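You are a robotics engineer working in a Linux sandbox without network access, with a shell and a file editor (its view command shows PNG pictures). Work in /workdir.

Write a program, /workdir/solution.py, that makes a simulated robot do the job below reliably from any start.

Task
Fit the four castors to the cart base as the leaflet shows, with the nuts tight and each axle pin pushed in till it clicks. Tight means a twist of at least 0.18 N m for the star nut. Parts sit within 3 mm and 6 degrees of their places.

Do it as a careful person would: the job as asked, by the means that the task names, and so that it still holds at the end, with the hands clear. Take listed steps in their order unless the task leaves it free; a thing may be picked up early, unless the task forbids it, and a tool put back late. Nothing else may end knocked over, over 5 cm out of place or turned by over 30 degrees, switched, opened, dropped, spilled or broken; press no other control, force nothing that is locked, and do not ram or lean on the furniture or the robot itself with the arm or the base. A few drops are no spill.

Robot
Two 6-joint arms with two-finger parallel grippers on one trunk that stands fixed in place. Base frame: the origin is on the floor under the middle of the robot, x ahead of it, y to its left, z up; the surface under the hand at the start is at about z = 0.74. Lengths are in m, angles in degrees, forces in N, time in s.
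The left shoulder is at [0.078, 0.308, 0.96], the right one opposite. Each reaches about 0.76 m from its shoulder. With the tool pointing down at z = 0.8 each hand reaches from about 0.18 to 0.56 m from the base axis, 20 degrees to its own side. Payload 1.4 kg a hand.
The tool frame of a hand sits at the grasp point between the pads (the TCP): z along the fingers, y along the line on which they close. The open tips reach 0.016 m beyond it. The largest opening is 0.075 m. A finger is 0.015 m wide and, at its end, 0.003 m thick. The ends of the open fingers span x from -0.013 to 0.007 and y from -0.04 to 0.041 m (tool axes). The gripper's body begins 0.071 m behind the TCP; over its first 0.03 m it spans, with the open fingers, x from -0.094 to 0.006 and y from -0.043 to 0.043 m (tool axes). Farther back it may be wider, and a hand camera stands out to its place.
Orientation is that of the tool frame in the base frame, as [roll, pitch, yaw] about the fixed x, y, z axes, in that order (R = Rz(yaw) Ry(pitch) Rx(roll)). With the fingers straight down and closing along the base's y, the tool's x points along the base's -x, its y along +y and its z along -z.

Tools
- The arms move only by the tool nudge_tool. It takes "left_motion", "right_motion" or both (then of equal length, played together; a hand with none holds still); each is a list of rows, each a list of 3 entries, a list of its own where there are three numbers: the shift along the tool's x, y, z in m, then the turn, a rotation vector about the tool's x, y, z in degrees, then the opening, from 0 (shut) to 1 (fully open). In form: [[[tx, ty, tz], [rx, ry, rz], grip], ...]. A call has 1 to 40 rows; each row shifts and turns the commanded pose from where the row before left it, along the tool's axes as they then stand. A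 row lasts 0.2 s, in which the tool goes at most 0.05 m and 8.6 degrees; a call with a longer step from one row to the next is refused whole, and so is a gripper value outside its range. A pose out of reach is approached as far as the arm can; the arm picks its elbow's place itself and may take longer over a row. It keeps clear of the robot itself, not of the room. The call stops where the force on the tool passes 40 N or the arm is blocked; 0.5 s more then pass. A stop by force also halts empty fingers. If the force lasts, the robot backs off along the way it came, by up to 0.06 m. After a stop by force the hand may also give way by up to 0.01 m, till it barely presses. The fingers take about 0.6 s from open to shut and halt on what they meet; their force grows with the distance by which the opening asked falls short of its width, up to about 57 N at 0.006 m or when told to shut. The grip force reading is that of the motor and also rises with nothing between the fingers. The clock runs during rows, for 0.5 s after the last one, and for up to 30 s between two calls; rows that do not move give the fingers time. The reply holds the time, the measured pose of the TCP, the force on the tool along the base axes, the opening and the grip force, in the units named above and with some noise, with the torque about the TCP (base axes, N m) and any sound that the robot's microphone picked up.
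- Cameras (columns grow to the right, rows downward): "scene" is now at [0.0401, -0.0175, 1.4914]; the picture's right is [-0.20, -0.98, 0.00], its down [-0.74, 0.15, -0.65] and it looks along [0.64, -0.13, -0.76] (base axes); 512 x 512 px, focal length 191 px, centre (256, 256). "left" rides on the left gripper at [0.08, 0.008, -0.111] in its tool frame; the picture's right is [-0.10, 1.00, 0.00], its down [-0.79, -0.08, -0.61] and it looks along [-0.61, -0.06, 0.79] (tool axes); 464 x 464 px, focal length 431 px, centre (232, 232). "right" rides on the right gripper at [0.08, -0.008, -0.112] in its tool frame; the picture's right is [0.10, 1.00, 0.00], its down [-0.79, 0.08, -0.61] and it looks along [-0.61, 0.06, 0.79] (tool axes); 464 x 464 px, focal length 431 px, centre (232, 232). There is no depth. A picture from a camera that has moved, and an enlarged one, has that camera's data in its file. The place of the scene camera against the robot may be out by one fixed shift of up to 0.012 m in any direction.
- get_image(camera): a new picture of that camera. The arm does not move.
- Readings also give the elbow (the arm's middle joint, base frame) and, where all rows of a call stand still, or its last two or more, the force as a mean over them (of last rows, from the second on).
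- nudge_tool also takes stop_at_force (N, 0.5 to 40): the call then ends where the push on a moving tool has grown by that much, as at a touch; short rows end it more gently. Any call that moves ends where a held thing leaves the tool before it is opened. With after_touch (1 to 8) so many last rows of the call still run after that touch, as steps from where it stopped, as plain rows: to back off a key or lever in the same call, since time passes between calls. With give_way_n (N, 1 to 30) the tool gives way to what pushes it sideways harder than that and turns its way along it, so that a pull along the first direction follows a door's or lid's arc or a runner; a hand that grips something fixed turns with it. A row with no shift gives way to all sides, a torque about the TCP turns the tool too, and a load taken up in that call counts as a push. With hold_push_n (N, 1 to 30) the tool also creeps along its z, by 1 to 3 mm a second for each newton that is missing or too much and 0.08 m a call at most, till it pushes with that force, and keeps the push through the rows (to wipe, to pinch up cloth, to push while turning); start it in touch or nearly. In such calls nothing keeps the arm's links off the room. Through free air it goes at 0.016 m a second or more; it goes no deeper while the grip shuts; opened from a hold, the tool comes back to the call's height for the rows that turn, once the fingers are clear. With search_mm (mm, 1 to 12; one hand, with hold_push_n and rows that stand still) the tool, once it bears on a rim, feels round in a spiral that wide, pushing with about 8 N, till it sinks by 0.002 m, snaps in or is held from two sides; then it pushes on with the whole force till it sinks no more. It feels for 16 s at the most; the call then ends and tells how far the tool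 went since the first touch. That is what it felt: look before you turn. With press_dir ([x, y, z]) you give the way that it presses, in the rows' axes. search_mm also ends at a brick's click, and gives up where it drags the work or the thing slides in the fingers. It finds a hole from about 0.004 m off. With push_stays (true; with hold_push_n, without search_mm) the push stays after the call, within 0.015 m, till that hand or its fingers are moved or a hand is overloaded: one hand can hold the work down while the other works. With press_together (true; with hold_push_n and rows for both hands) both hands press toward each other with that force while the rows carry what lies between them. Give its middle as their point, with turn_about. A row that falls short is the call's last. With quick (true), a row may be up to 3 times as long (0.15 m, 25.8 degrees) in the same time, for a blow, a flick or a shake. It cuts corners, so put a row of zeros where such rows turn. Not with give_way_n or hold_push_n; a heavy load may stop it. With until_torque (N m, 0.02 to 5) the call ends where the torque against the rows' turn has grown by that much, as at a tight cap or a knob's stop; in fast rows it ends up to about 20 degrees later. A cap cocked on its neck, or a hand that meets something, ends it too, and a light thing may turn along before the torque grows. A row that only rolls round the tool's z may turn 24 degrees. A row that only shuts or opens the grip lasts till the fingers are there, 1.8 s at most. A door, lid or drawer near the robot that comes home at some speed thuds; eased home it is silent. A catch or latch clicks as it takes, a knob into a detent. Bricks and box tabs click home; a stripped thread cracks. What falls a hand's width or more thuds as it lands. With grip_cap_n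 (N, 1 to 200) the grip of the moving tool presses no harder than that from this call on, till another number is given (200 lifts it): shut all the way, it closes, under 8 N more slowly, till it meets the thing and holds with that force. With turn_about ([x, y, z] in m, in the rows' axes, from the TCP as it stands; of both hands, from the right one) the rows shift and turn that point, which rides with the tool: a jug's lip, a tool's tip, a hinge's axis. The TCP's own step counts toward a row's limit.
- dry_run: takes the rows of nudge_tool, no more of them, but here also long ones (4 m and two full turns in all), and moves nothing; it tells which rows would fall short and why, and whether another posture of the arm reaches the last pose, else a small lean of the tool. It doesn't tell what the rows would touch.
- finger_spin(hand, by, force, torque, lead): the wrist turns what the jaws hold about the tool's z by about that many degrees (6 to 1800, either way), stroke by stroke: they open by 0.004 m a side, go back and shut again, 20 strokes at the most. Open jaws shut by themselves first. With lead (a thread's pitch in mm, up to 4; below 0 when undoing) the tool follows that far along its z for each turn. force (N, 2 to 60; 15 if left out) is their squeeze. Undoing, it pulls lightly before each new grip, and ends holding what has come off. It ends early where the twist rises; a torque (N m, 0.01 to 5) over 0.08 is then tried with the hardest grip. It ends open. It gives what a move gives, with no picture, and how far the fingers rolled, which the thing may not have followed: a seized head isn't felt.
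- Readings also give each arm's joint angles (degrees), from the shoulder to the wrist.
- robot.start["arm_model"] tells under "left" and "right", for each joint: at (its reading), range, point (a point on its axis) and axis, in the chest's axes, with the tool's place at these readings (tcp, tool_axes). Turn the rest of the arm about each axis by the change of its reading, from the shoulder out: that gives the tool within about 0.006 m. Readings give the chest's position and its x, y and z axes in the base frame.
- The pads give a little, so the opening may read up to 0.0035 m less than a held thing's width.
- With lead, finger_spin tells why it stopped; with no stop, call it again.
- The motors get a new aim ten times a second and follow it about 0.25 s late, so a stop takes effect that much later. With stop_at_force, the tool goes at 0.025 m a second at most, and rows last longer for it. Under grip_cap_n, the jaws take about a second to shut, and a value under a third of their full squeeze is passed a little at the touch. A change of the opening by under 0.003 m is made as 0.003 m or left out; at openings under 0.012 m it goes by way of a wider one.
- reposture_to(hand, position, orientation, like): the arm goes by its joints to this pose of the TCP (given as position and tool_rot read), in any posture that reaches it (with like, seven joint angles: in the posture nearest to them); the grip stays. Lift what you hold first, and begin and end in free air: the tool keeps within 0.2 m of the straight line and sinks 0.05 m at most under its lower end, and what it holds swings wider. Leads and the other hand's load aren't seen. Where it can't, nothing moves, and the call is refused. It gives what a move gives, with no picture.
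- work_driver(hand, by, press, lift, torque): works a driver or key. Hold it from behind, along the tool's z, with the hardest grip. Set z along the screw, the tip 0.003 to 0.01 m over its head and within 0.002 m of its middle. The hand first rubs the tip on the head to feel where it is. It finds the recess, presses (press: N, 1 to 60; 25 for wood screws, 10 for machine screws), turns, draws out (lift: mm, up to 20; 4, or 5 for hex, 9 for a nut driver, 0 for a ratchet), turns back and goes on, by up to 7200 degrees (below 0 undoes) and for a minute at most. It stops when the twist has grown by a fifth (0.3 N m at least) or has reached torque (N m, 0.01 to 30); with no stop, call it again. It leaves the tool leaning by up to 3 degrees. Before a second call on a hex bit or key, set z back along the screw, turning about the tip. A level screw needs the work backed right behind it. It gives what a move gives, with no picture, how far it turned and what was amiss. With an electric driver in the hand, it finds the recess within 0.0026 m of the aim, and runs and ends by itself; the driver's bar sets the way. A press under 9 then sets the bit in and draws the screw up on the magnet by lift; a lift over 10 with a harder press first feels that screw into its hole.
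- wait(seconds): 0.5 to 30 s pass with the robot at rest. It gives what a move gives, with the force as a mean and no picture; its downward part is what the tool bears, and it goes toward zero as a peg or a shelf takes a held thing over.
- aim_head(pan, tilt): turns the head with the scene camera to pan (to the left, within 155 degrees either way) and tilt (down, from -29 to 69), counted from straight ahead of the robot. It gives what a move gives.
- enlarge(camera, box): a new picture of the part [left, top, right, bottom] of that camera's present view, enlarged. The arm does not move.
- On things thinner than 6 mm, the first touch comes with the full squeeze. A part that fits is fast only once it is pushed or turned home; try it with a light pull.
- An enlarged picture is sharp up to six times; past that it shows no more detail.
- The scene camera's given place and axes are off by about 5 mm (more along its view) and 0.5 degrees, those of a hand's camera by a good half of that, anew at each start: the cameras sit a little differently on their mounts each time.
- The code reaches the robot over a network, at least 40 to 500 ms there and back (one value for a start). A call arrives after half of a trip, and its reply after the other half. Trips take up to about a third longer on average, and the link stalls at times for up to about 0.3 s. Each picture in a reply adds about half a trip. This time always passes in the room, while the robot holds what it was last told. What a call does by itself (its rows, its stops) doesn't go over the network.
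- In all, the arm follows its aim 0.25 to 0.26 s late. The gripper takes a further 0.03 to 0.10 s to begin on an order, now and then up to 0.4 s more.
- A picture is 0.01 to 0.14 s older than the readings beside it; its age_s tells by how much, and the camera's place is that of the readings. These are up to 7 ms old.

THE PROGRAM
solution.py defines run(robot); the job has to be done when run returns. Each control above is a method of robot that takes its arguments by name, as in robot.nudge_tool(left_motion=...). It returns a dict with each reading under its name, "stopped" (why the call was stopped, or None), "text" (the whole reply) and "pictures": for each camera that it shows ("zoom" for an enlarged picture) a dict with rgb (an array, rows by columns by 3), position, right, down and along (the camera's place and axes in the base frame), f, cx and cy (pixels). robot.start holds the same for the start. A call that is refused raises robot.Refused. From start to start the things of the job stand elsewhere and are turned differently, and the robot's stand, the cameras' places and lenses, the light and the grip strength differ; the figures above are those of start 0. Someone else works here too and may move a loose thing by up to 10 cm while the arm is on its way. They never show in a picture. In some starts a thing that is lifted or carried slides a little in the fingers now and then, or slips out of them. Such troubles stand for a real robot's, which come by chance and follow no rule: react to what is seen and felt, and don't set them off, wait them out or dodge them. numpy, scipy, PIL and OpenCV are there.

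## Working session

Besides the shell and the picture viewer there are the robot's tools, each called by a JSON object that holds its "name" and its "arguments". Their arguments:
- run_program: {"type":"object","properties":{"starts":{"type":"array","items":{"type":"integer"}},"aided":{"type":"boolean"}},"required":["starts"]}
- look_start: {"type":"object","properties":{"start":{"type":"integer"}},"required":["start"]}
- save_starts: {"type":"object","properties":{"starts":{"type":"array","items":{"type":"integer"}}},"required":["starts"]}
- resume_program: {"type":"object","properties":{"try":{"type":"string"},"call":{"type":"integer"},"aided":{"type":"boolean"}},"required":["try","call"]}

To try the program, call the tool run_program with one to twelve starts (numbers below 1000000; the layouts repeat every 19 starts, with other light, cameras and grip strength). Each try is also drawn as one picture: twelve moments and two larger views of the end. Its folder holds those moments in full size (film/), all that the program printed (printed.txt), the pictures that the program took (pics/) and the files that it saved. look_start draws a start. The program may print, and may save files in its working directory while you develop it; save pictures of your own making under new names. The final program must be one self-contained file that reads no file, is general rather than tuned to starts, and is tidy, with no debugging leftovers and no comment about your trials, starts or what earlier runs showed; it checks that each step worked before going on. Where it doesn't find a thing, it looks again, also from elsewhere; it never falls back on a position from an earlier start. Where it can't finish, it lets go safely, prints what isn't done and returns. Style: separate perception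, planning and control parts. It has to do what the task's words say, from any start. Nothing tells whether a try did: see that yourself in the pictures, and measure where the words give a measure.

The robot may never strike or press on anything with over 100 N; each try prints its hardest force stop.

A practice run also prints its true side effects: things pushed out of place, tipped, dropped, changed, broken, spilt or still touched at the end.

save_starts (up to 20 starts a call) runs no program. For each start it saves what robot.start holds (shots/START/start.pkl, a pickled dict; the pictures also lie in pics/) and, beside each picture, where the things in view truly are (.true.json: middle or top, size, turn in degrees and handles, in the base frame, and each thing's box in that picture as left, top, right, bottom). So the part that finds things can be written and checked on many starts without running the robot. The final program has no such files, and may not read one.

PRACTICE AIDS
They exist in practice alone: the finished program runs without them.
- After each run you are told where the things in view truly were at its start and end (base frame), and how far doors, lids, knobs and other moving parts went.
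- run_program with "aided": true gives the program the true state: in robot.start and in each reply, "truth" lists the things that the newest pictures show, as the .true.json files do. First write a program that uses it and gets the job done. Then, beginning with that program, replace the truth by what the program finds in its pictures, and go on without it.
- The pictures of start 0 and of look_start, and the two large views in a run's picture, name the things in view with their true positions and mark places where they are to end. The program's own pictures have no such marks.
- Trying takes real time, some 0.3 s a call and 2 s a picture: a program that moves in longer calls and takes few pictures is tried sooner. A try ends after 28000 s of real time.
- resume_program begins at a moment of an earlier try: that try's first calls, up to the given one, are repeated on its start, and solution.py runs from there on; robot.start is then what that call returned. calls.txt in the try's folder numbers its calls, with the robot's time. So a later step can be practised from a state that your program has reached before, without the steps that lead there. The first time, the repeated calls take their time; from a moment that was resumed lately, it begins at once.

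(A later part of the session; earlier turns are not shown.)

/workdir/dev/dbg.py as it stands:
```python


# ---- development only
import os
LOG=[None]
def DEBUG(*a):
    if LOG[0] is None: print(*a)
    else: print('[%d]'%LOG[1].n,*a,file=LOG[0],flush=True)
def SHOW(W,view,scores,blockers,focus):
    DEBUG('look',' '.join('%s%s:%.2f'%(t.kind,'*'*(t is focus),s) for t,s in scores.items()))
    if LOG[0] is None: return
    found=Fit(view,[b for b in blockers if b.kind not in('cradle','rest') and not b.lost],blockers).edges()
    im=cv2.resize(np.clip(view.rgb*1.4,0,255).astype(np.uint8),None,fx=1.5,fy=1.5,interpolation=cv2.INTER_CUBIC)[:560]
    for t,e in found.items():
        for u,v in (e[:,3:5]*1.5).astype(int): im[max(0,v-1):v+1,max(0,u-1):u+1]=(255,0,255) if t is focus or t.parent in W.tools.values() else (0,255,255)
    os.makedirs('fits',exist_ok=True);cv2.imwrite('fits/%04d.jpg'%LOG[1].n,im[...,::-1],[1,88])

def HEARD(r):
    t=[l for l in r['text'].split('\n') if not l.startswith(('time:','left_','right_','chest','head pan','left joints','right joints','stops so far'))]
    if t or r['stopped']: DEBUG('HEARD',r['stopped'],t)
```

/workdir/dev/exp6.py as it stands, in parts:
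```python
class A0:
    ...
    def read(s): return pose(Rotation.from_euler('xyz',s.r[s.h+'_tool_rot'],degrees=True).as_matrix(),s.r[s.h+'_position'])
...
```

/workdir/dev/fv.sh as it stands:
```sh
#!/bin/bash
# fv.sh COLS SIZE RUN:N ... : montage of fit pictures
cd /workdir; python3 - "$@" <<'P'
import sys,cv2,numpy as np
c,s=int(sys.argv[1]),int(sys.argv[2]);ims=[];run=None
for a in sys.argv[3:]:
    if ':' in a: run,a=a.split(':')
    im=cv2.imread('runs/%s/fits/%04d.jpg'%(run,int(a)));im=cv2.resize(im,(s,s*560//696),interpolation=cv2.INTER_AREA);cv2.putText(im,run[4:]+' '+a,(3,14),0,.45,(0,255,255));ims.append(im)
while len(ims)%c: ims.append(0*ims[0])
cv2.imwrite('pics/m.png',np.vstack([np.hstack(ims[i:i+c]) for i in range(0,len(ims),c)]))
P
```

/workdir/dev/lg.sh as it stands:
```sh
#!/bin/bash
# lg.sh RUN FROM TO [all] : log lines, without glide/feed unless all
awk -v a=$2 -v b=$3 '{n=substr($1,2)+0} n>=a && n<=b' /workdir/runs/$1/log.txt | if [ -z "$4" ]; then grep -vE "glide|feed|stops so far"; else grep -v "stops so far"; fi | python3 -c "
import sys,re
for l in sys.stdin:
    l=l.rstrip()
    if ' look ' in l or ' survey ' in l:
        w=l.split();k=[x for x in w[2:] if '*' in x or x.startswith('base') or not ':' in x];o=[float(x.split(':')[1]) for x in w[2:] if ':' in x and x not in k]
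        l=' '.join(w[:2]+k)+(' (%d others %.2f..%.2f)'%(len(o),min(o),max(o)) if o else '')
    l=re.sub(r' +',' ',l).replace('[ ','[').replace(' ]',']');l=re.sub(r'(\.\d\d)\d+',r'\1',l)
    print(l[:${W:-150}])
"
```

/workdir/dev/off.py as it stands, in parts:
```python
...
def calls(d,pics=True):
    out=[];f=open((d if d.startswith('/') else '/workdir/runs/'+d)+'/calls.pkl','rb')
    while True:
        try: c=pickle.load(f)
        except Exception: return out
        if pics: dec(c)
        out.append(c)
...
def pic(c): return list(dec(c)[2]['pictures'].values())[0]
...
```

View /workdir/pics/m.png

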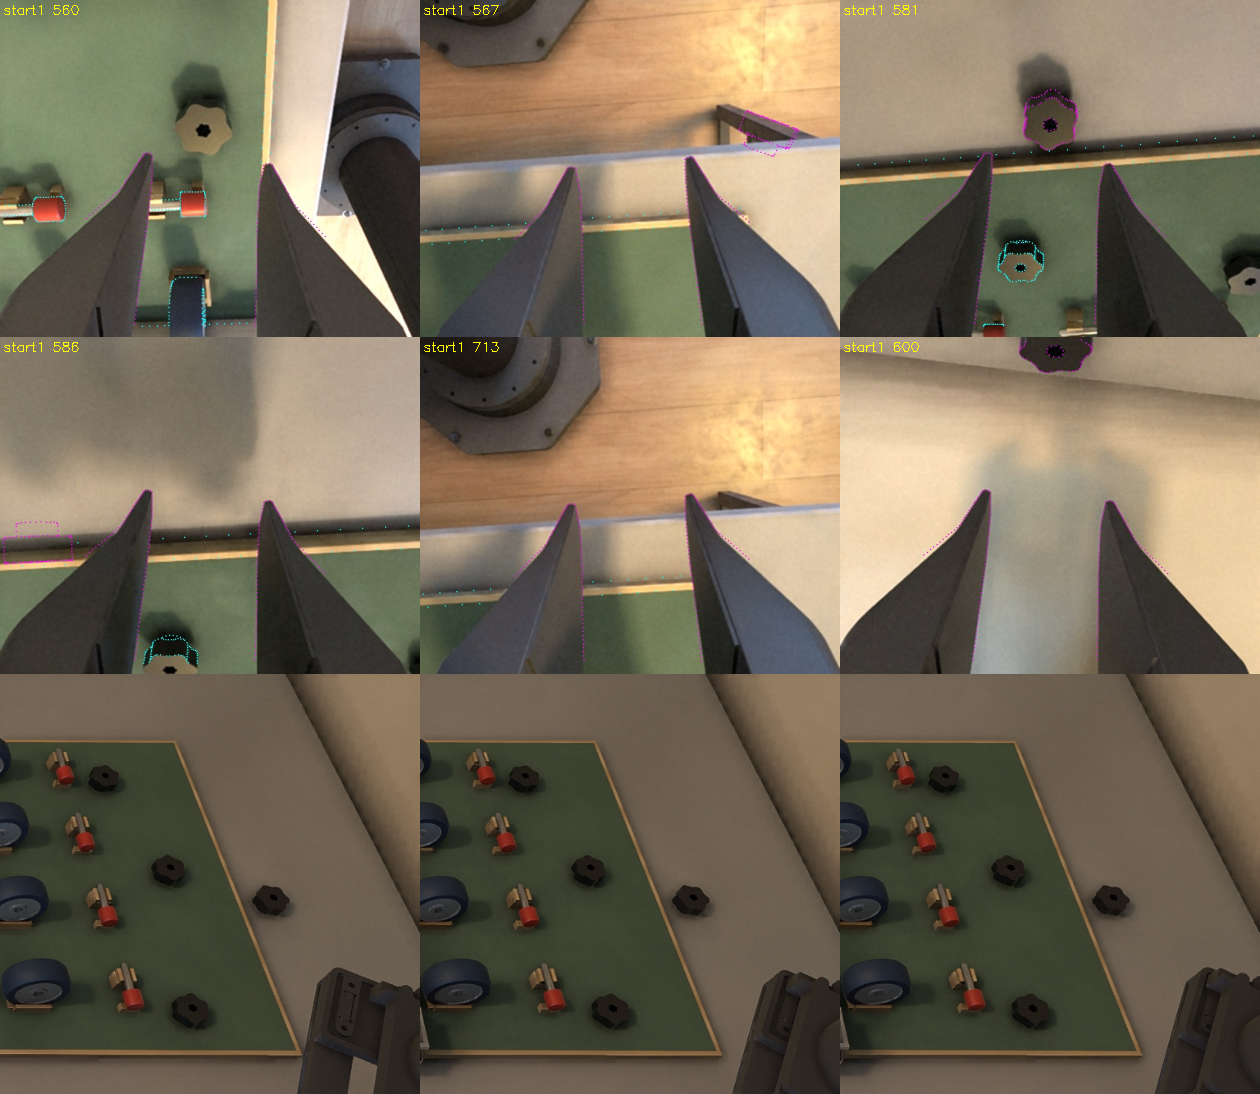

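```bash
cd /workdir && dev/lg.sh 018_start1 1045 1066; dev/lg.sh 018_start14 1235 1274; dev/lg.sh 018_start2 1300 1345 | tail -22
```

```text
[1046] look base:0.50 (8 others 0.05..0.82)
[1046] placed wheel 0.55 [-0.6 -0.4 -0.63] 0.4
[1052] survey base:0.71 lost [] (21 others 0.44..0.87)
[1052] ===== pin (1, -1) [0.51 -0.24]
[1052] route pin (1, -1) start 0.1 total 6.6 right grip 3 10 10 [0.43 -0.12]
[1054] look base:0.64 pin*:0.70 (8 others 0.14..0.74)
[1054] hover change [-0.45 0.74 -0.13 -0.05 -0.03 3.19]
[1059] look pin*:0.68 (3 others 0.24..0.75)
[1063] gripped pin gap 15.8
[1065] look pin*:0.63 (2 others 0.27..0.48)
[1065] held pin 0.63 gap 15.8 vs grip [0.04 0.41 -1.26 0.55 -0.06 3.11]
[1065] TROUBLE there is no place to put the pin down
[1066] look pin*:0.63 (2 others 0.28..0.51)
[1066] held pin 0.63 gap 15.8 vs grip [0.34 0.43 -1.63 0.56 -0.02 3.16]
[1066] TROUBLE there is no place to put the pin down
[1235] look pin*:0.73 (4 others 0.33..0.72)
[1235] gate pin [-29.36 0.26 0.14] 0.4
[1254] look pin*:0.51 (4 others 0.36..0.53)
[1254] entered pin left 8.0 [-17.96 -1.55 7.13] 28.8
[1269] look pin*:0.32 (3 others 0.18..0.59)
[1269] entered pin left 27.3 [-37.32 -4.89 13.33] 40.3
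[1271] look (3 others 0.00..0.58)
[1272] TROUBLE the hand was stopped as it came near
[1273] look pin*:0.00 (2 others 0.40..0.60)
[1273] held pin 0.00 gap 12.4 vs grip [-6.8 0.49 -9.9 1.5 115.04 4.11]
[1273] TROUBLE there is no place to put the pin down
[1274] look pin*:0.00 (2 others 0.41..0.60)
[1274] held pin 0.00 gap 12.4 vs grip [-6.8 0.49 -9.9 1.5 115.04 4.11]
[1274] TROUBLE there is no place to put the pin down
[1300] look pin*:0.66 (4 others 0.46..0.79)
[1300] gate pin [-32.31 -1.48 0.56] 0.4
[1320] look pin*:0.42 (4 others 0.36..0.74)
[1320] entered pin left 12.1 [-22.11 2.35 4.24] 34.6
[1333] look pin*:0.22 (2 others 0.38..0.53)
[1333] entered pin left 44.1 [-54.12 2.42 23.88] 51.6
[1335] look (2 others 0.00..0.15)
[1335] TROUBLE the base has moved
[1342] adopt base 1 0 [0.77 0.37 0.26 0.19]
[1342] adopt pin 1 0 [0.78 0.74 0.69 0.48 0.45 0.43 0.4]
[1342] survey base:0.81 lost [] (20 others 0.50..0.88)
[1343] look pin*:0.28 (1 others 0.56..0.56)
[1343] held pin 0.28 gap 12.4 vs grip [2.78 0.27 -8.28 -0.47 56.02 -1.29]
[1343] TROUBLE there is no place to put the pin down
[1344] look pin*:0.66 (1 others 0.57..0.57)
[1344] held pin 0.66 gap 12.4 vs grip [-1.57 0.01 -0.93 -0.1 6.42 -0.27]
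[1344] route pin (1, -1) start 0.0 total 1.8 right grip 0 20 0 [0.53 -0.02]
```

```bash
cd /workdir && dev/lg.sh 018_start14 1230 1246 a; dev/fv.sh 3 400 018_start1:1065 018_start14:1235 1254 018_start2:1300 1320 1333; grep -E "feed|gate|entered" runs/017_start14/log.txt | head -3; grep -A12 "gate pin" runs/017_start14/log.txt | cut -c1-90
```

```text
[1230] glide 32.4 left 31.6 [-0.01 -1.2 -4.38 -0.3 0.43 0.19]
[1231] look pin*:0.69 (3 others 0.45..0.68)
[1232] glide 28.1 left 29.0 [-0. -0.39 -0.38 0.02 -0.05 -0.09]
[1233] glide 23.7 left 22.5 [-0. -0.29 -1.55 0.02 0.14 0.01]
[1234] glide 19.4 left 19.5 [-0. -0.29 -0.64 0.02 0.13 0.01]
[1235] look pin*:0.73 (4 others 0.33..0.72)
[1235] gate pin [-29.36 0.26 0.14] 0.4
[1236] feed 16.4 left 18.9 [0. 0.] [-0.01 -0.49 -0.08 0.36 -0.38 -0.26]
[1237] feed 13.4 left 18.5 [0. 0.] [-0.01 -0.42 -0.16 0.45 -0.89 -0.31]
[1238] feed 10.4 left 18.1 [0. 0.] [-0. -0.15 0.06 0.17 -1.19 -0.22]
[1239] feed 7.4 left 17.5 [0. 0.] [-0.01 -0.57 0.24 0.17 -1.29 -0.22]
[1240] feed 5.5 left 17.2 [0. 0.] [-0.01 -0.57 0.46 0.17 -1.19 -0.22]
[1241] feed 5.2 left 17.1 [0. 0.] [-0.01 -0.07 2.77 0.26 -0.89 -0.19]
[1242] feed 4.7 left 17.3 [0. 0.] [-0. 0.44 3.33 0.17 -0.59 -0.23]
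[1243] feed 4.5 left 17.3 [0. 0.] [-0. 0.45 3.01 -0.01 -0.29 -0.21]
[1244] feed 4.1 left 17.5 [1.5 0.] [0. 0.77 2.51 -0.2 0.21 -0.19]
[1245] feed 3.9 left 14.8 [0.75 1.3] [0.02 1.38 0.81 -0.56 0.63 0.56]
[1246] feed 0.9 left 11.1 [0.53 0.91] [0.01 0.79 -0.89 -0.75 1.12 0.58]
[255] gate pin [-30.05   1.15   1.86] 0.3673215298619701
[264] entered pin left 0.7 [-11.33  -0.49   0.83] 2.1588739573378453
[255] gate pin [-30.05   1.15   1.86] 0.3673215298619701
[256]   glide 15.8 left 16.6 [ 0.   -0.5  -0.27 -0.27 -0.32  0.09] q [-0.21  0.08 -0.22  0
[257]   glide 12.7 left 13.1 [-0.    0.02 -0.45 -0.06 -0.01  0.04] q [-0.06 -0.04 -0.03  0
[258]   glide 9.6 left 9.9 [ 0.   -0.48 -0.78  0.03  0.01  0.06] q [ 0.    0.11 -0.39  0.3
[259]   glide 6.5 left 8.0 [ 0.   -0.46 -0.85 -0.16  0.24  0.19] q [-0.09 -0.02 -0.15 -0.0
[260]   glide 3.3 left 7.1 [ 0.   -0.55 -1.17 -0.14  0.55  0.18] q [-0.22  0.11 -0.43 -0.1
[261]   glide 0.2 left 6.2 [ 0.   -0.62 -0.89 -0.11  0.96  0.16] q [-0.3   0.22 -0.53 -0.3
[262]   glide -2.9 left 2.5 [ 0.   -0.99  0.26 -0.41  0.92  0.48] q [-0.29  0.09 -0.02 -0.
[263]   glide -6.0 left 0.7 [ 0.01 -1.07  0.67 -0.51  0.94  0.55] q [-0.42  0.19 -0.1  -0.
[264] look pin*:0.67 board:0.60 base:0.67 pad:0.81 pad:0.84 pad:0.78 pad:0.83 fork:0.60 fo
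[264] entered pin left 0.7 [-11.33  -0.49   0.83] 2.1588739573378453
[267] look board:0.60 base:0.69 pad:0.82 pad:0.83 pad:0.80 pad:0.82 fork:0.61 fork:0.70 fo
[267] placed pin 0.26 [-11.33  -0.49   0.83] 2.158873957337843
```

View /workdir/pics/m.png

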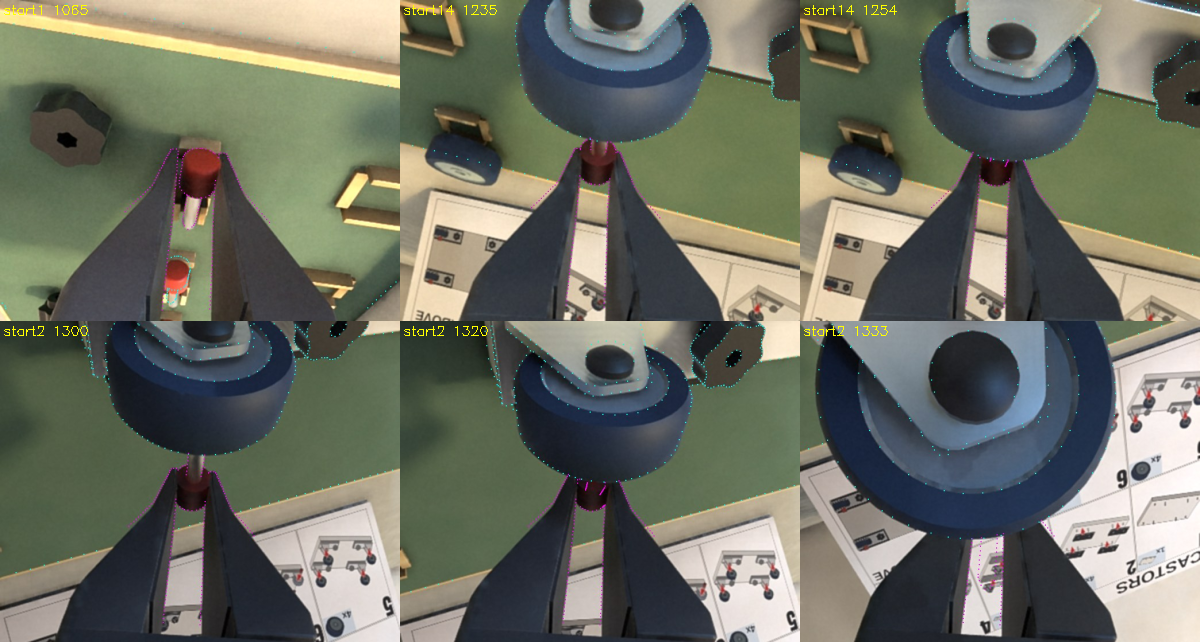

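```bash
cd /workdir && dev/lg.sh 018_start2 1296 1312 a; dev/lg.sh 018_start2 1346 1400 | grep -E "gate|entered"; dev/lg.sh 018_start7 2300 3071 | grep -E "=====|gate|entered|TROU|route" | head -20;  python3 - <<'E'
import cv2,numpy as np
ims=[cv2.resize(cv2.imread('/workdir/runs/018_start%s/fits/%04d.jpg'%a)[0:370,170:570],None,fx=1.5,fy=1.5,interpolation=cv2.INTER_CUBIC) for a in (('14',1235),('2',1300))]
cv2.imwrite('/workdir/pics/m.png',np.hstack(ims))
E
```

```text
[1296] look pin*:0.66 (4 others 0.35..0.85)
[1297] glide 28.1 left 28.5 [-0.01 0.39 -1.82 0.18 0.09 0.33]
[1298] glide 23.7 left 25.9 [-0.04 0.96 0.97 0.27 -0.11 0.35]
[1299] glide 19.4 left 19.7 [-0.01 0.19 0.15 -0.37 -0.13 0.06]
[1300] look pin*:0.66 (4 others 0.46..0.79)
[1300] gate pin [-32.31 -1.48 0.56] 0.4
[1301] feed 19.3 left 19.8 [0. 0.] [-0.03 0.79 1.03 -0.32 -0.42 0.17]
[1302] feed 16.3 left 19.6 [0. 0.] [-0.04 0.86 1.65 -0.02 -0.53 -0.15]
[1303] feed 13.3 left 19.1 [0. 0.] [-0.03 0.75 1.75 0.14 -1.04 -0.21]
[1304] feed 10.3 left 19.1 [0. 0.] [-0.03 0.65 2.18 0.13 -1.14 -0.21]
[1305] feed 7.3 left 18.7 [0. 0.] [-0.02 0.45 2.42 0.22 -1.25 -0.19]
[1306] feed 6.7 left 19.0 [0. 0.] [-0.02 0.35 1.97 0.13 -1.14 -0.21]
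[1307] feed 6.6 left 19.5 [0. 0.] [-0.01 -0.18 7.41 0.07 -0.64 -0.32]
[1308] feed 6.6 left 19.4 [0. 0.] [-0.04 0.62 6.33 0.18 -0.17 0.13]
[1309] feed 6.2 left 19.3 [1.5 0.] [-0.04 0.96 1.53 -0.07 0.36 0.16]
[1310] feed 5.7 left 16.1 [0.75 1.3] [0. 0.13 -3.25 -0.23 0.87 0.23]
[1311] feed 2.7 left 13.9 [0.53 0.91] [-0.01 0.35 -3.71 0.09 0.76 -0.09]
[1312] feed -0.1 left 12.2 [0.37 0.64] [0.01 -0.03 -3.56 0.25 0.35 -0.05]
[1355] gate pin [-29.17 -1.22 -0.53] 2.4
[1373] entered pin left 25.3 [-35.32 -5.21 -6.66] 1.3
[1392] entered pin left 22.2 [-32.16 -4.84 -3.68] 1.1
[2313] route pin (1, -1) start 0.1 total 6.7 right grip 3 10 111 [0.42 -0.07]
[2326] route pin (1, -1) start 0.0 total 6.6 right grip 0 10 111 [0.42 -0.07]
[2337] route pin (1, -1) start 0.1 total 0.5 right grip 12 20 0 [0.52 -0.1]
[2350] route pin (1, -1) start 0.0 total 0.2 right grip 0 20 0 [0.52 -0.1]
[2361] gate pin [-30.1 0.75 -1.1] 0.2
[2379] entered pin left 12.7 [-22.74 1.07 5.53] 34.7
[2392] entered pin left 42.5 [-52.55 -2.02 8.2] 1.1
[2394] TROUBLE the base has moved
[2401] route pin (1, -1) start 0.0 total 6.7 right grip 0 20 40 [0.38 0.04]
[2414] route pin (1, -1) start 0.1 total 0.7 right grip 12 20 0 [0.52 -0.1]
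[2427] route pin (1, -1) start 0.0 total 0.1 right grip 0 20 0 [0.52 -0.09]
[2438] gate pin [-31.42 3.33 -0.77] 0.5
[2458] entered pin left 9.2 [-19.22 2.43 6.29] 45.4
[2470] entered pin left 49.6 [-59.59 -4.29 -5.68] 1.3
[2481] gate pin [-33.86 2.89 5.9] 1.6
[2498] entered pin left 41.5 [-51.54 0.84 -5.02] 1.3
[2520] entered pin left 35.9 [-45.87 -0.35 -0.95] 0.4
[2531] gate pin [-33.94 4.82 4.2] 1.8
[2548] entered pin left 40.8 [-50.81 1.94 -4.99] 1.2
[2568] entered pin left 35.1 [-45.06 -3.38 0.03] 1.3
```

View /workdir/pics/m.png

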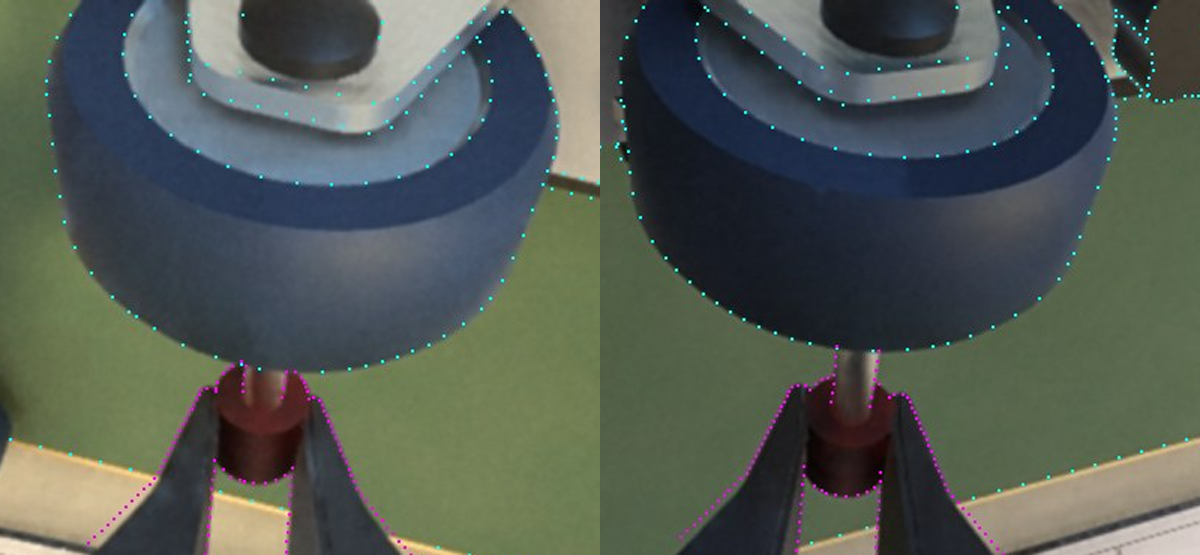

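```bash
cd /workdir && dev/lg.sh 018_start7 150 245 | grep -vE "adopt|gate"; dev/lg.sh 018_start16 285 420 | grep -vE "adopt|gate|survey" | head -50
```

```text
[151] look pad*:0.70 (4 others 0.51..0.87)
[154] look pad*:0.68 (4 others 0.54..0.88)
[176] look pad*:0.75 base:0.71 (2 others 0.54..0.60)
[176] entered pad left 0.1 [0.32 0.16 0.07] 0.3
[179] look base:0.78 (4 others 0.55..0.80)
[179] placed pad 0.79 [0.04 0.05 0.05] 0.1
[179] ===== pad (-1, 1) [0.34 0.13]
[181] look pad*:0.00
[181] TROUBLE a pad is no longer where it was
[186] survey base:0.80 lost [] (21 others 0.59..0.87)
[186] route pad (-1, 1) start 0.2 total 0.5 right grip 8 10 0 [0.34 0.13]
[188] look base:0.78 pad*:0.53 (6 others 0.65..0.86)
[188] hover change [5.48 -8.69 0.21 0.03 -0.34 -0.22]
[188] route pad (-1, 1) start 0.2 total 0.5 right grip 8 10 0 [0.34 0.13]
[190] look base:0.80 pad*:0.82 (4 others 0.78..0.89)
[190] hover change [-37.95 -75.47 -34.58 -0. 0.06 -89.73]
[195] survey base:0.81 lost [] (21 others 0.59..0.86)
[195] TROUBLE no pad can be got at
[195] route pad (-1, 1) start 0.2 total 0.5 right grip 8 10 0 [0.34 0.13]
[197] look base:0.80 pad*:0.53 (6 others 0.63..0.87)
[197] hover change [6.24 -7.84 0.19 0.03 -0.34 -0.1]
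[197] route pad (-1, 1) start 0.2 total 0.5 right grip 8 10 0 [0.34 0.13]
[199] look base:0.80 pad*:0.88 (4 others 0.78..0.89)
[199] hover change [-70.49 -75.31 -34.8 0.01 0.03 -89.75]
[204] survey base:0.80 lost [] (21 others 0.59..0.85)
[204] TROUBLE no pad can be got at
[204] route pad (-1, 1) start 0.1 total 0.1 left grip 2 10 0 [0.34 0.13]
[206] look base:0.84 pad*:0.53 (4 others 0.47..0.73)
[206] hover change [6.25 7.68 0.32 0.17 -0.32 0.27]
[211] look base:0.88 pad*:0.51 (1 others 0.83..0.83)
[215] gripped pad gap 0.0
[217] TROUBLE the fingers did not close on the pad
[217] route pad (-1, 1) start 0.1 total 0.1 left grip 2 10 0 [0.34 0.13]
[219] look base:0.76 pad*:0.52 (2 others 0.80..0.83)
[219] hover change [0.08 -1.5 0.24 -0.17 0.04 0.33]
[224] look base:0.87 pad*:0.45 (1 others 0.81..0.81)
[228] gripped pad gap 48.8
[230] look pad*:0.77 (2 others 0.43..0.69)
[230] held pad 0.77 gap 48.8 vs grip [-5.06 -0.09 7.35 -0.53 -0.4 0.25]
[230] route pad (-1, 1) start 0.0 total 0.0 left grip 0 10 0 [0.34 0.13]
[233] look base*:0.71 (2 others 0.68..0.76)
[238] look pad*:0.74 base:0.85 (1 others 0.85..0.85)
[242] look pad*:0.74 base:0.77 (1 others 0.81..0.81)
[285] look (6 others 0.44..0.65)
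[290] look pad*:0.61 (5 others 0.41..0.64)
[294] look pad*:0.63 (5 others 0.42..0.66)
[310] look pad*:0.65 base:0.64 (2 others 0.50..0.55)
[310] entered pad left -0.4 [0.1 0.73 -0.44] 0.3
[313] look base:0.74 (4 others 0.52..0.74)
[313] placed pad 0.74 [0.41 0.7 -0.29] 0.4
[313] ===== pad (-1, 1) [0.35 0.12]
[315] look pad*:0.00
[315] TROUBLE a pad is no longer where it was
[320] route pad (-1, 1) start 0.2 total 0.5 right grip 8 10 0 [0.35 0.12]
[322] look base:0.79 pad*:0.53 (6 others 0.57..0.84)
[322] hover change [5.9 -8.55 0.04 -0.03 -0.5 -0.17]
[322] route pad (-1, 1) start 0.2 total 0.5 right grip 8 10 0 [0.35 0.12]
[324] look base:0.76 pad*:0.51 (5 others 0.67..0.89)
[324] hover change [0.08 -0.5 -0.01 -0.07 -0.01 -0.06]
[329] look base:0.83 pad*:0.00 (2 others 0.69..0.87)
[329] TROUBLE a pad is no longer in sight
[334] route pad (-1, 1) start 0.2 total 0.5 right grip 8 10 0 [0.35 0.12]
[336] look base:0.79 pad*:0.52 (5 others 0.69..0.86)
[336] hover change [6.33 -8.29 0.19 0.08 -0.48 -0.07]
[336] route pad (-1, 1) start 0.2 total 0.5 right grip 8 10 0 [0.35 0.12]
[338] look base:0.77 pad*:0.42 (5 others 0.64..0.88)
[338] hover change [0.01 1.45 -0.06 0.04 -0. -0.08]
[343] look base:0.83 pad*:0.00 (2 others 0.70..0.85)
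[343] TROUBLE a pad is no longer in sight
[348] route pad (-1, 1) start 0.2 total 0.5 right grip 8 10 0 [0.35 0.12]
[350] look base:0.78 pad*:0.40 (4 others 0.66..0.86)
[350] hover change [6.43 -5.82 0.11 -0.1 -0.48 -0.04]
[355] look base:0.83 pad*:0.80 (2 others 0.69..0.83)
[359] gripped pad gap 0.0
[361] TROUBLE the fingers did not close on the pad
[367] TROUBLE no pad can be got at
[367] route pad (-1, 1) start 0.2 total 0.5 right grip 8 10 0 [0.35 0.11]
[369] look base:0.80 pad*:0.51 (6 others 0.15..0.87)
[369] hover change [6.91 -7.83 0.19 0.03 -0.43 -0.02]
[369] route pad (-1, 1) start 0.2 total 0.5 right grip 8 10 0 [0.35 0.11]
[371] look base:0.69 pad*:0.43 (5 others 0.28..0.79)
[371] hover change [-0.52 1.39 -0.02 0.01 -0.02 -0.16]
[376] look base:0.78 pad*:0.00 (3 others 0.02..0.89)
[376] TROUBLE a pad is no longer in sight
[383] look pad*:0.85
[383] hover change [0.15 -0.23 0. -0. -0.01 -0.47]
[388] look pad*:0.68
[404] look pad*:0.00 (1 others 0.57..0.57)
[411] look pad*:0.74 (1 others 0.78..0.78)
[411] hover change [0.23 -0.27 0.01 0. -0. 0.01]
[416] look pad*:0.64 (1 others 0.67..0.67)
```

```bash
cd /workdir && dev/fv.sh 3 400 018_start7:181 188 190 018_start16:315 388 404; python3 - <<'E'
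exec(open('/workdir/dev/off.py').read())
C=calls('018_start7',False);C1=calls('018_start1',False)
a=cv2.imread('pics/m.png')[...,::-1]
ims=[cv2.resize(pic(c)['rgb'],(400,400)) for c in (C[7],C[183],C1[562])]
Image.fromarray(np.vstack([a,np.hstack(ims)])).save('pics/m.png')
print([c[0] for c in C[180:188]])
E
grep -E "^\[186\] adopt" runs/018_start7/log.txt; grep -E "^\[10\] adopt pad" runs/018_start7/log.txt
```

```text
['nudge_tool', 'get_image', 'nudge_tool', 'enlarge', 'enlarge', 'enlarge', 'enlarge', 'nudge_tool']
[186] adopt pad 1 0 [0.71 0.7  0.65 0.45 0.35 0.21 0.19]
[10] adopt pad 4 0 [0.84 0.71 0.71 0.7  0.37 0.34 0.25 0.23 0.23 0.22]
```

View /workdir/pics/m.png

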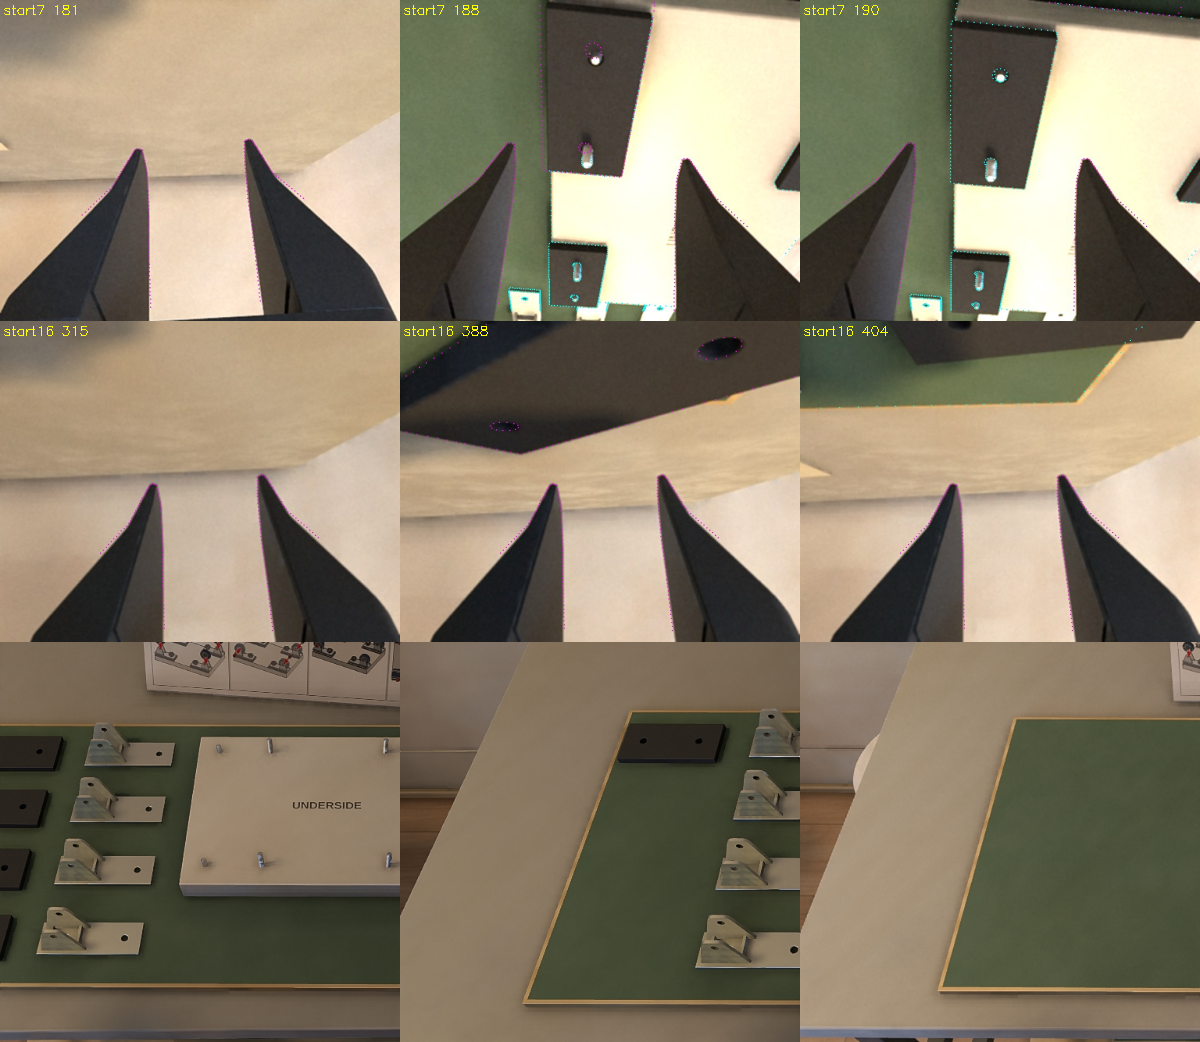

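```bash
cd /workdir && W=110 dev/lg.sh 018_start16 386 403 a | tail -13; W=110 dev/lg.sh 018_start16 404 520 | grep -E "route|hover|TROU|gripped|placed|=====|held"; echo; W=110 dev/lg.sh 018_start1 440 480 | grep -v adopt; echo;  W=110 dev/lg.sh 018_start14 1140 1165 | grep -v adopt
```

```text
[390] glide 4.3 left 4.8 [-0.26 0.15 0. -0.2 0.06 0.02]
[391] glide 0.0 left -3.3 [-1.56 1.35 0. -0.04 0.51 0.02]
[392] glide 100.0 left 105.0 [0.18 -0.93 -4.59 0.05 -0.8 -0.31]
[393] glide 90.0 left 92.4 [0.1 -0.5 -4.78 0.03 -0.4 -0.23]
[394] glide 80.0 left 82.9 [0.18 -0.95 -2.6 0.1 -0.69 -0.23]
[395] glide 70.0 left 72.1 [0.27 -1.44 0.79 0.21 -0.57 0.02]
[396] glide 60.0 left 62.5 [0.18 -0.96 0.68 0.2 -0.57 0.02]
[397] glide 50.0 left 51.0 [-0.09 0.46 0.87 -0.07 -0.22 -0.01]
[398] glide 40.0 left 43.2 [0.09 -0.49 1.85 0.12 -0.49 0.04]
[399] glide 30.0 left 31.8 [0.07 -0.36 2.35 0.08 -0.29 0.04]
[400] glide 20.0 left 23.7 [-0.1 0.53 2.82 0.08 -0.6 0.07]
[401] glide 10.0 left 13.2 [0.13 -0.69 3.5 0.14 -0.89 -0.03]
[402] glide 0.0 left 3.0 [0.02 -0.1 4.09 0.1 -0.69 -0.13]
[411] hover change [0.23 -0.27 0.01 0. -0. 0.01]
[432] route pad (-1, 1) start 0.0 total 0.1 left grip 2 10 0 [0.35 0.11]
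[434] hover change [-0.12 1.64 0.04 0.09 0.04 0.32]
[443] gripped pad gap 49.0
[445] held pad 0.74 gap 49.0 vs grip [1.69 -0.03 1.15 -0.01 -0.09 0.3]
[445] route pad (-1, 1) start 0.0 total 0.0 left grip 0 10 0 [0.35 0.11]
[471] placed pad 0.76 [0.08 0.65 0.27] 0.3
[476] ===== fork (1, -1) [0.51 -0.08]
[476] route fork (1, -1) start 0.0 total 6.6 left grip 2 0 29 [0.39 0.02]
[478] hover change [0.29 0.33 -0.15 0.02 -0. 0.15]
[487] gripped fork gap 27.6
[489] held fork 0.58 gap 27.6 vs grip [-1.58 0.01 -1.07 -0.08 -0.35 0.04]
[489] route fork (1, -1) start 0.0 total 6.6 left grip 0 0 29 [0.39 0.02]
[503] route fork (1, -1) start 0.0 total 0.6 right grip 3 10 0 [0.51 -0.08]
[507] hover change [-0.21 -0.26 -0.08 0.03 -0.12 0.06]
[516] gripped fork gap 27.3
[518] held fork 0.60 gap 27.3 vs grip [-1.66 -0.02 -1.2 0.15 -0.38 -0.01]
[518] route fork (1, -1) start 0.0 total 0.2 right grip 0 10 0 [0.51 -0.08]

[448] look fork*:0.57 (1 others 0.78..0.78)
[448] route fork (-1, -1) start 0.2 total 7.3 left grip 3 10 39 [0.42 -0.07]
[450] look fork*:0.66 (1 others 0.83..0.83)
[450] hover change [-0.37 0.87 -0.02 -0.1 0.09 -0.08]
[455] look fork*:0.66
[459] gripped fork gap 27.3
[461] look fork*:0.65
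[461] held fork 0.65 gap 27.3 vs grip [-0.97 0.11 -1.42 -0.33 -0.11 0.02]
[461] route fork (-1, -1) start 0.0 total 6.9 left grip 0 10 39 [0.42 -0.07]
[463] HEARD stopped in row 5 (left hand): the held thing left the tool; the commanded pose is now the measured
[463] TROUBLE the hand was stopped on its way
[464] TROUBLE the fork slipped out
[469] survey base:0.68 lost [] (21 others 0.56..0.81)
[469] route fork (-1, -1) start 0.0 total 0.0 right grip 2 0 0 [0.35 -0.22]
[471] look base:0.59 fork*:0.59 (6 others 0.70..0.88)
[471] hover change [-0.18 -0.42 0.03 -0.06 0.08 -0.09]
[476] look base:0.52 fork*:0.56 (3 others 0.67..0.89)
[480] gripped fork gap 27.4

[1141] look base:0.80 (10 others 0.56..0.84)
[1141] placed wheel 0.61 [-0.17 0.24 -0.79] 0.2
[1141] ===== wheel (-1, 1) [0.34 0.11]
[1141] route wheel (-1, 1) start 0.3 total 0.8 right grip 4 25 0 [0.34 0.11]
[1144] look wheel*:0.71 (2 others 0.47..0.68)
[1144] hover change [0.08 -0.3 -0.03 0. -0.01 0.19]
[1149] look wheel*:0.55
[1153] gripped wheel gap 52.0
[1154] HEARD stopped in row 3 (right hand): the held thing left the tool; the commanded pose is now the measur
[1154] TROUBLE the wheel did not come up
[1155] TROUBLE the wheel slipped out
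[1160] survey base:0.82 lost [] (21 others 0.53..0.87)
[1164] survey base:0.82 lost [] (21 others 0.54..0.87)
[1164] TROUBLE no wheel can be got at
```

```bash
cd /workdir && W=120 dev/lg.sh 018_start2 500 545 | grep -v adopt | head -24; echo; W=130 dev/lg.sh 018_start2 690 762 | grep -v adopt | grep -v look| cut -c1-130 | awk 'NR<14 || /HEARD|wrench|height/'; W=100 dev/lg.sh 018_start2 985 992
```

```text
[503] look fork*:0.66 (3 others 0.46..0.81)
[503] entered fork left 0.5 [0.42 0.5 0.49] 0.1
[506] look base:0.87 (7 others 0.47..0.82)
[506] placed fork 0.66 [0.32 0.46 0.47] 0.2
[506] ===== fork (-1, 1) [0.34 0.2]
[506] route fork (-1, 1) start 3.6 total 3.8 left grip 3 10 0 [0.34 0.2]
[508] look fork*:0.57 (1 others 0.41..0.41)
[508] hover change [1.81 -0.07 0.04 -0.01 0. -0.31]
[513] look fork*:0.59 (1 others 0.60..0.60)
[517] gripped fork gap 2.3
[519] TROUBLE the fingers did not close on the fork
[519] route fork (-1, 1) start 4.3 total 5.2 left grip 5 15 0 [0.34 0.2]
[521] look fork*:0.54 (1 others 0.63..0.63)
[521] hover change [21.65 3.29 0.23 0.02 -0.23 7.73]
[521] route fork (-1, 1) start 4.4 total 4.6 left grip 3 10 0 [0.34 0.2]
[523] look fork*:0.56 (1 others 0.73..0.73)
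[523] hover change [0.28 0.39 -0.03 -0.08 0.08 1.12]
[528] look fork*:0.59 (1 others 0.75..0.75)
[532] gripped fork gap 0.0
[534] TROUBLE the fingers did not close on the fork
[534] route fork (-1, 1) start 4.7 total 5.0 left grip 3 10 0 [0.34 0.2]
[537] look fork*:0.51 (1 others 0.61..0.61)
[537] hover change [12.51 7.61 0.24 -0.03 0.26 6.7]
[537] route fork (-1, 1) start 6.6 total 8.1 left grip 9 30 0 [0.34 0.2]

[690] end True turned 139 twist 0.03 u6 0.67 [0.53 -0.14 0.15 0.56 -0.42 -0.]
[693] nut height 4.6 seen [-0.05 -0.43 4.67]
[694] stroke 5 gap 26.6 [0.52 1.11 -0.13 0.27 -0.08 0.]
[695] end True turned 139 twist 0.07 u6 0.45 [1.11 0.65 -0.42 0.6 -0.18 -0.]
[698] stroke 6 gap 26.9 [0.62 1.02 0.22 0.18 0.13 0.02]
[699] end True turned 139 twist 0.05 u6 0.79 [0.61 0.45 0.08 0.29 -0.29 -0.]
[705] stroke 7 gap 23.9 [0.32 0.81 -2.17 0.19 -0.01 0.1]
[706] end True turned 139 twist 0.08 u6 0.54 [0.4 0.05 -2.22 0.1 -0.39 0.]
[709] nut height 3.5 seen [-0.12 -0.2 3.18]
[712] stroke 8 gap 26.6 [0.07 0.44 0.72 0.32 -0. 0.07]
[713] end True turned 140 twist 0.08 u6 0.18 [1.15 1.34 0.78 0.8 -0.32 -0.]
[716] stroke 9 gap 27.1 [-0.73 -0.18 -0.01 0.04 0.12 -0.16]
[717] end True turned 139 twist 0.02 u6 0.46 [0.36 1.21 0.07 0.88 -0.32 -0.]
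[724] nut height 2.2 seen [-0.09 0.11 2.41]
[740] nut height 1.1 seen [-0.1 0.03 1.16]
[751] wrench 0.2 u [0.03 -0.09 0.2 -0.29 0.53 2.36]
[752] wrench 0.25 u [-0.03 -0.22 0.47 -0.54 0.51 2.67]
[753] wrench 0.37 u [-0. -0.19 0.41 -0.46 0.63 2.95]
[754] wrench 0.35 u [0.05 0.01 -0.06 -0.05 0.75 3.17]
[755] wrench 0.44 u [0.03 -0.07 0.16 -0.2 0.8 3.7]
[756] wrench 0.48 u [-0.05 -0.01 0.04 -0.07 0.71 3.59]
[760] nut height 0.6 seen [-0.03 0.12 0.59]
[986] look base:0.81 nut*:0.62 (8 others 0.49..0.87)
[986] nut height 0.5 seen [-0.3 -0.07 0.88]
[986] ===== nut (-1, 1) [0.34 0.17]
[991] survey base:0.83 lost [] (21 others 0.37..0.89)
[991] TROUBLE no nut can be got at
```

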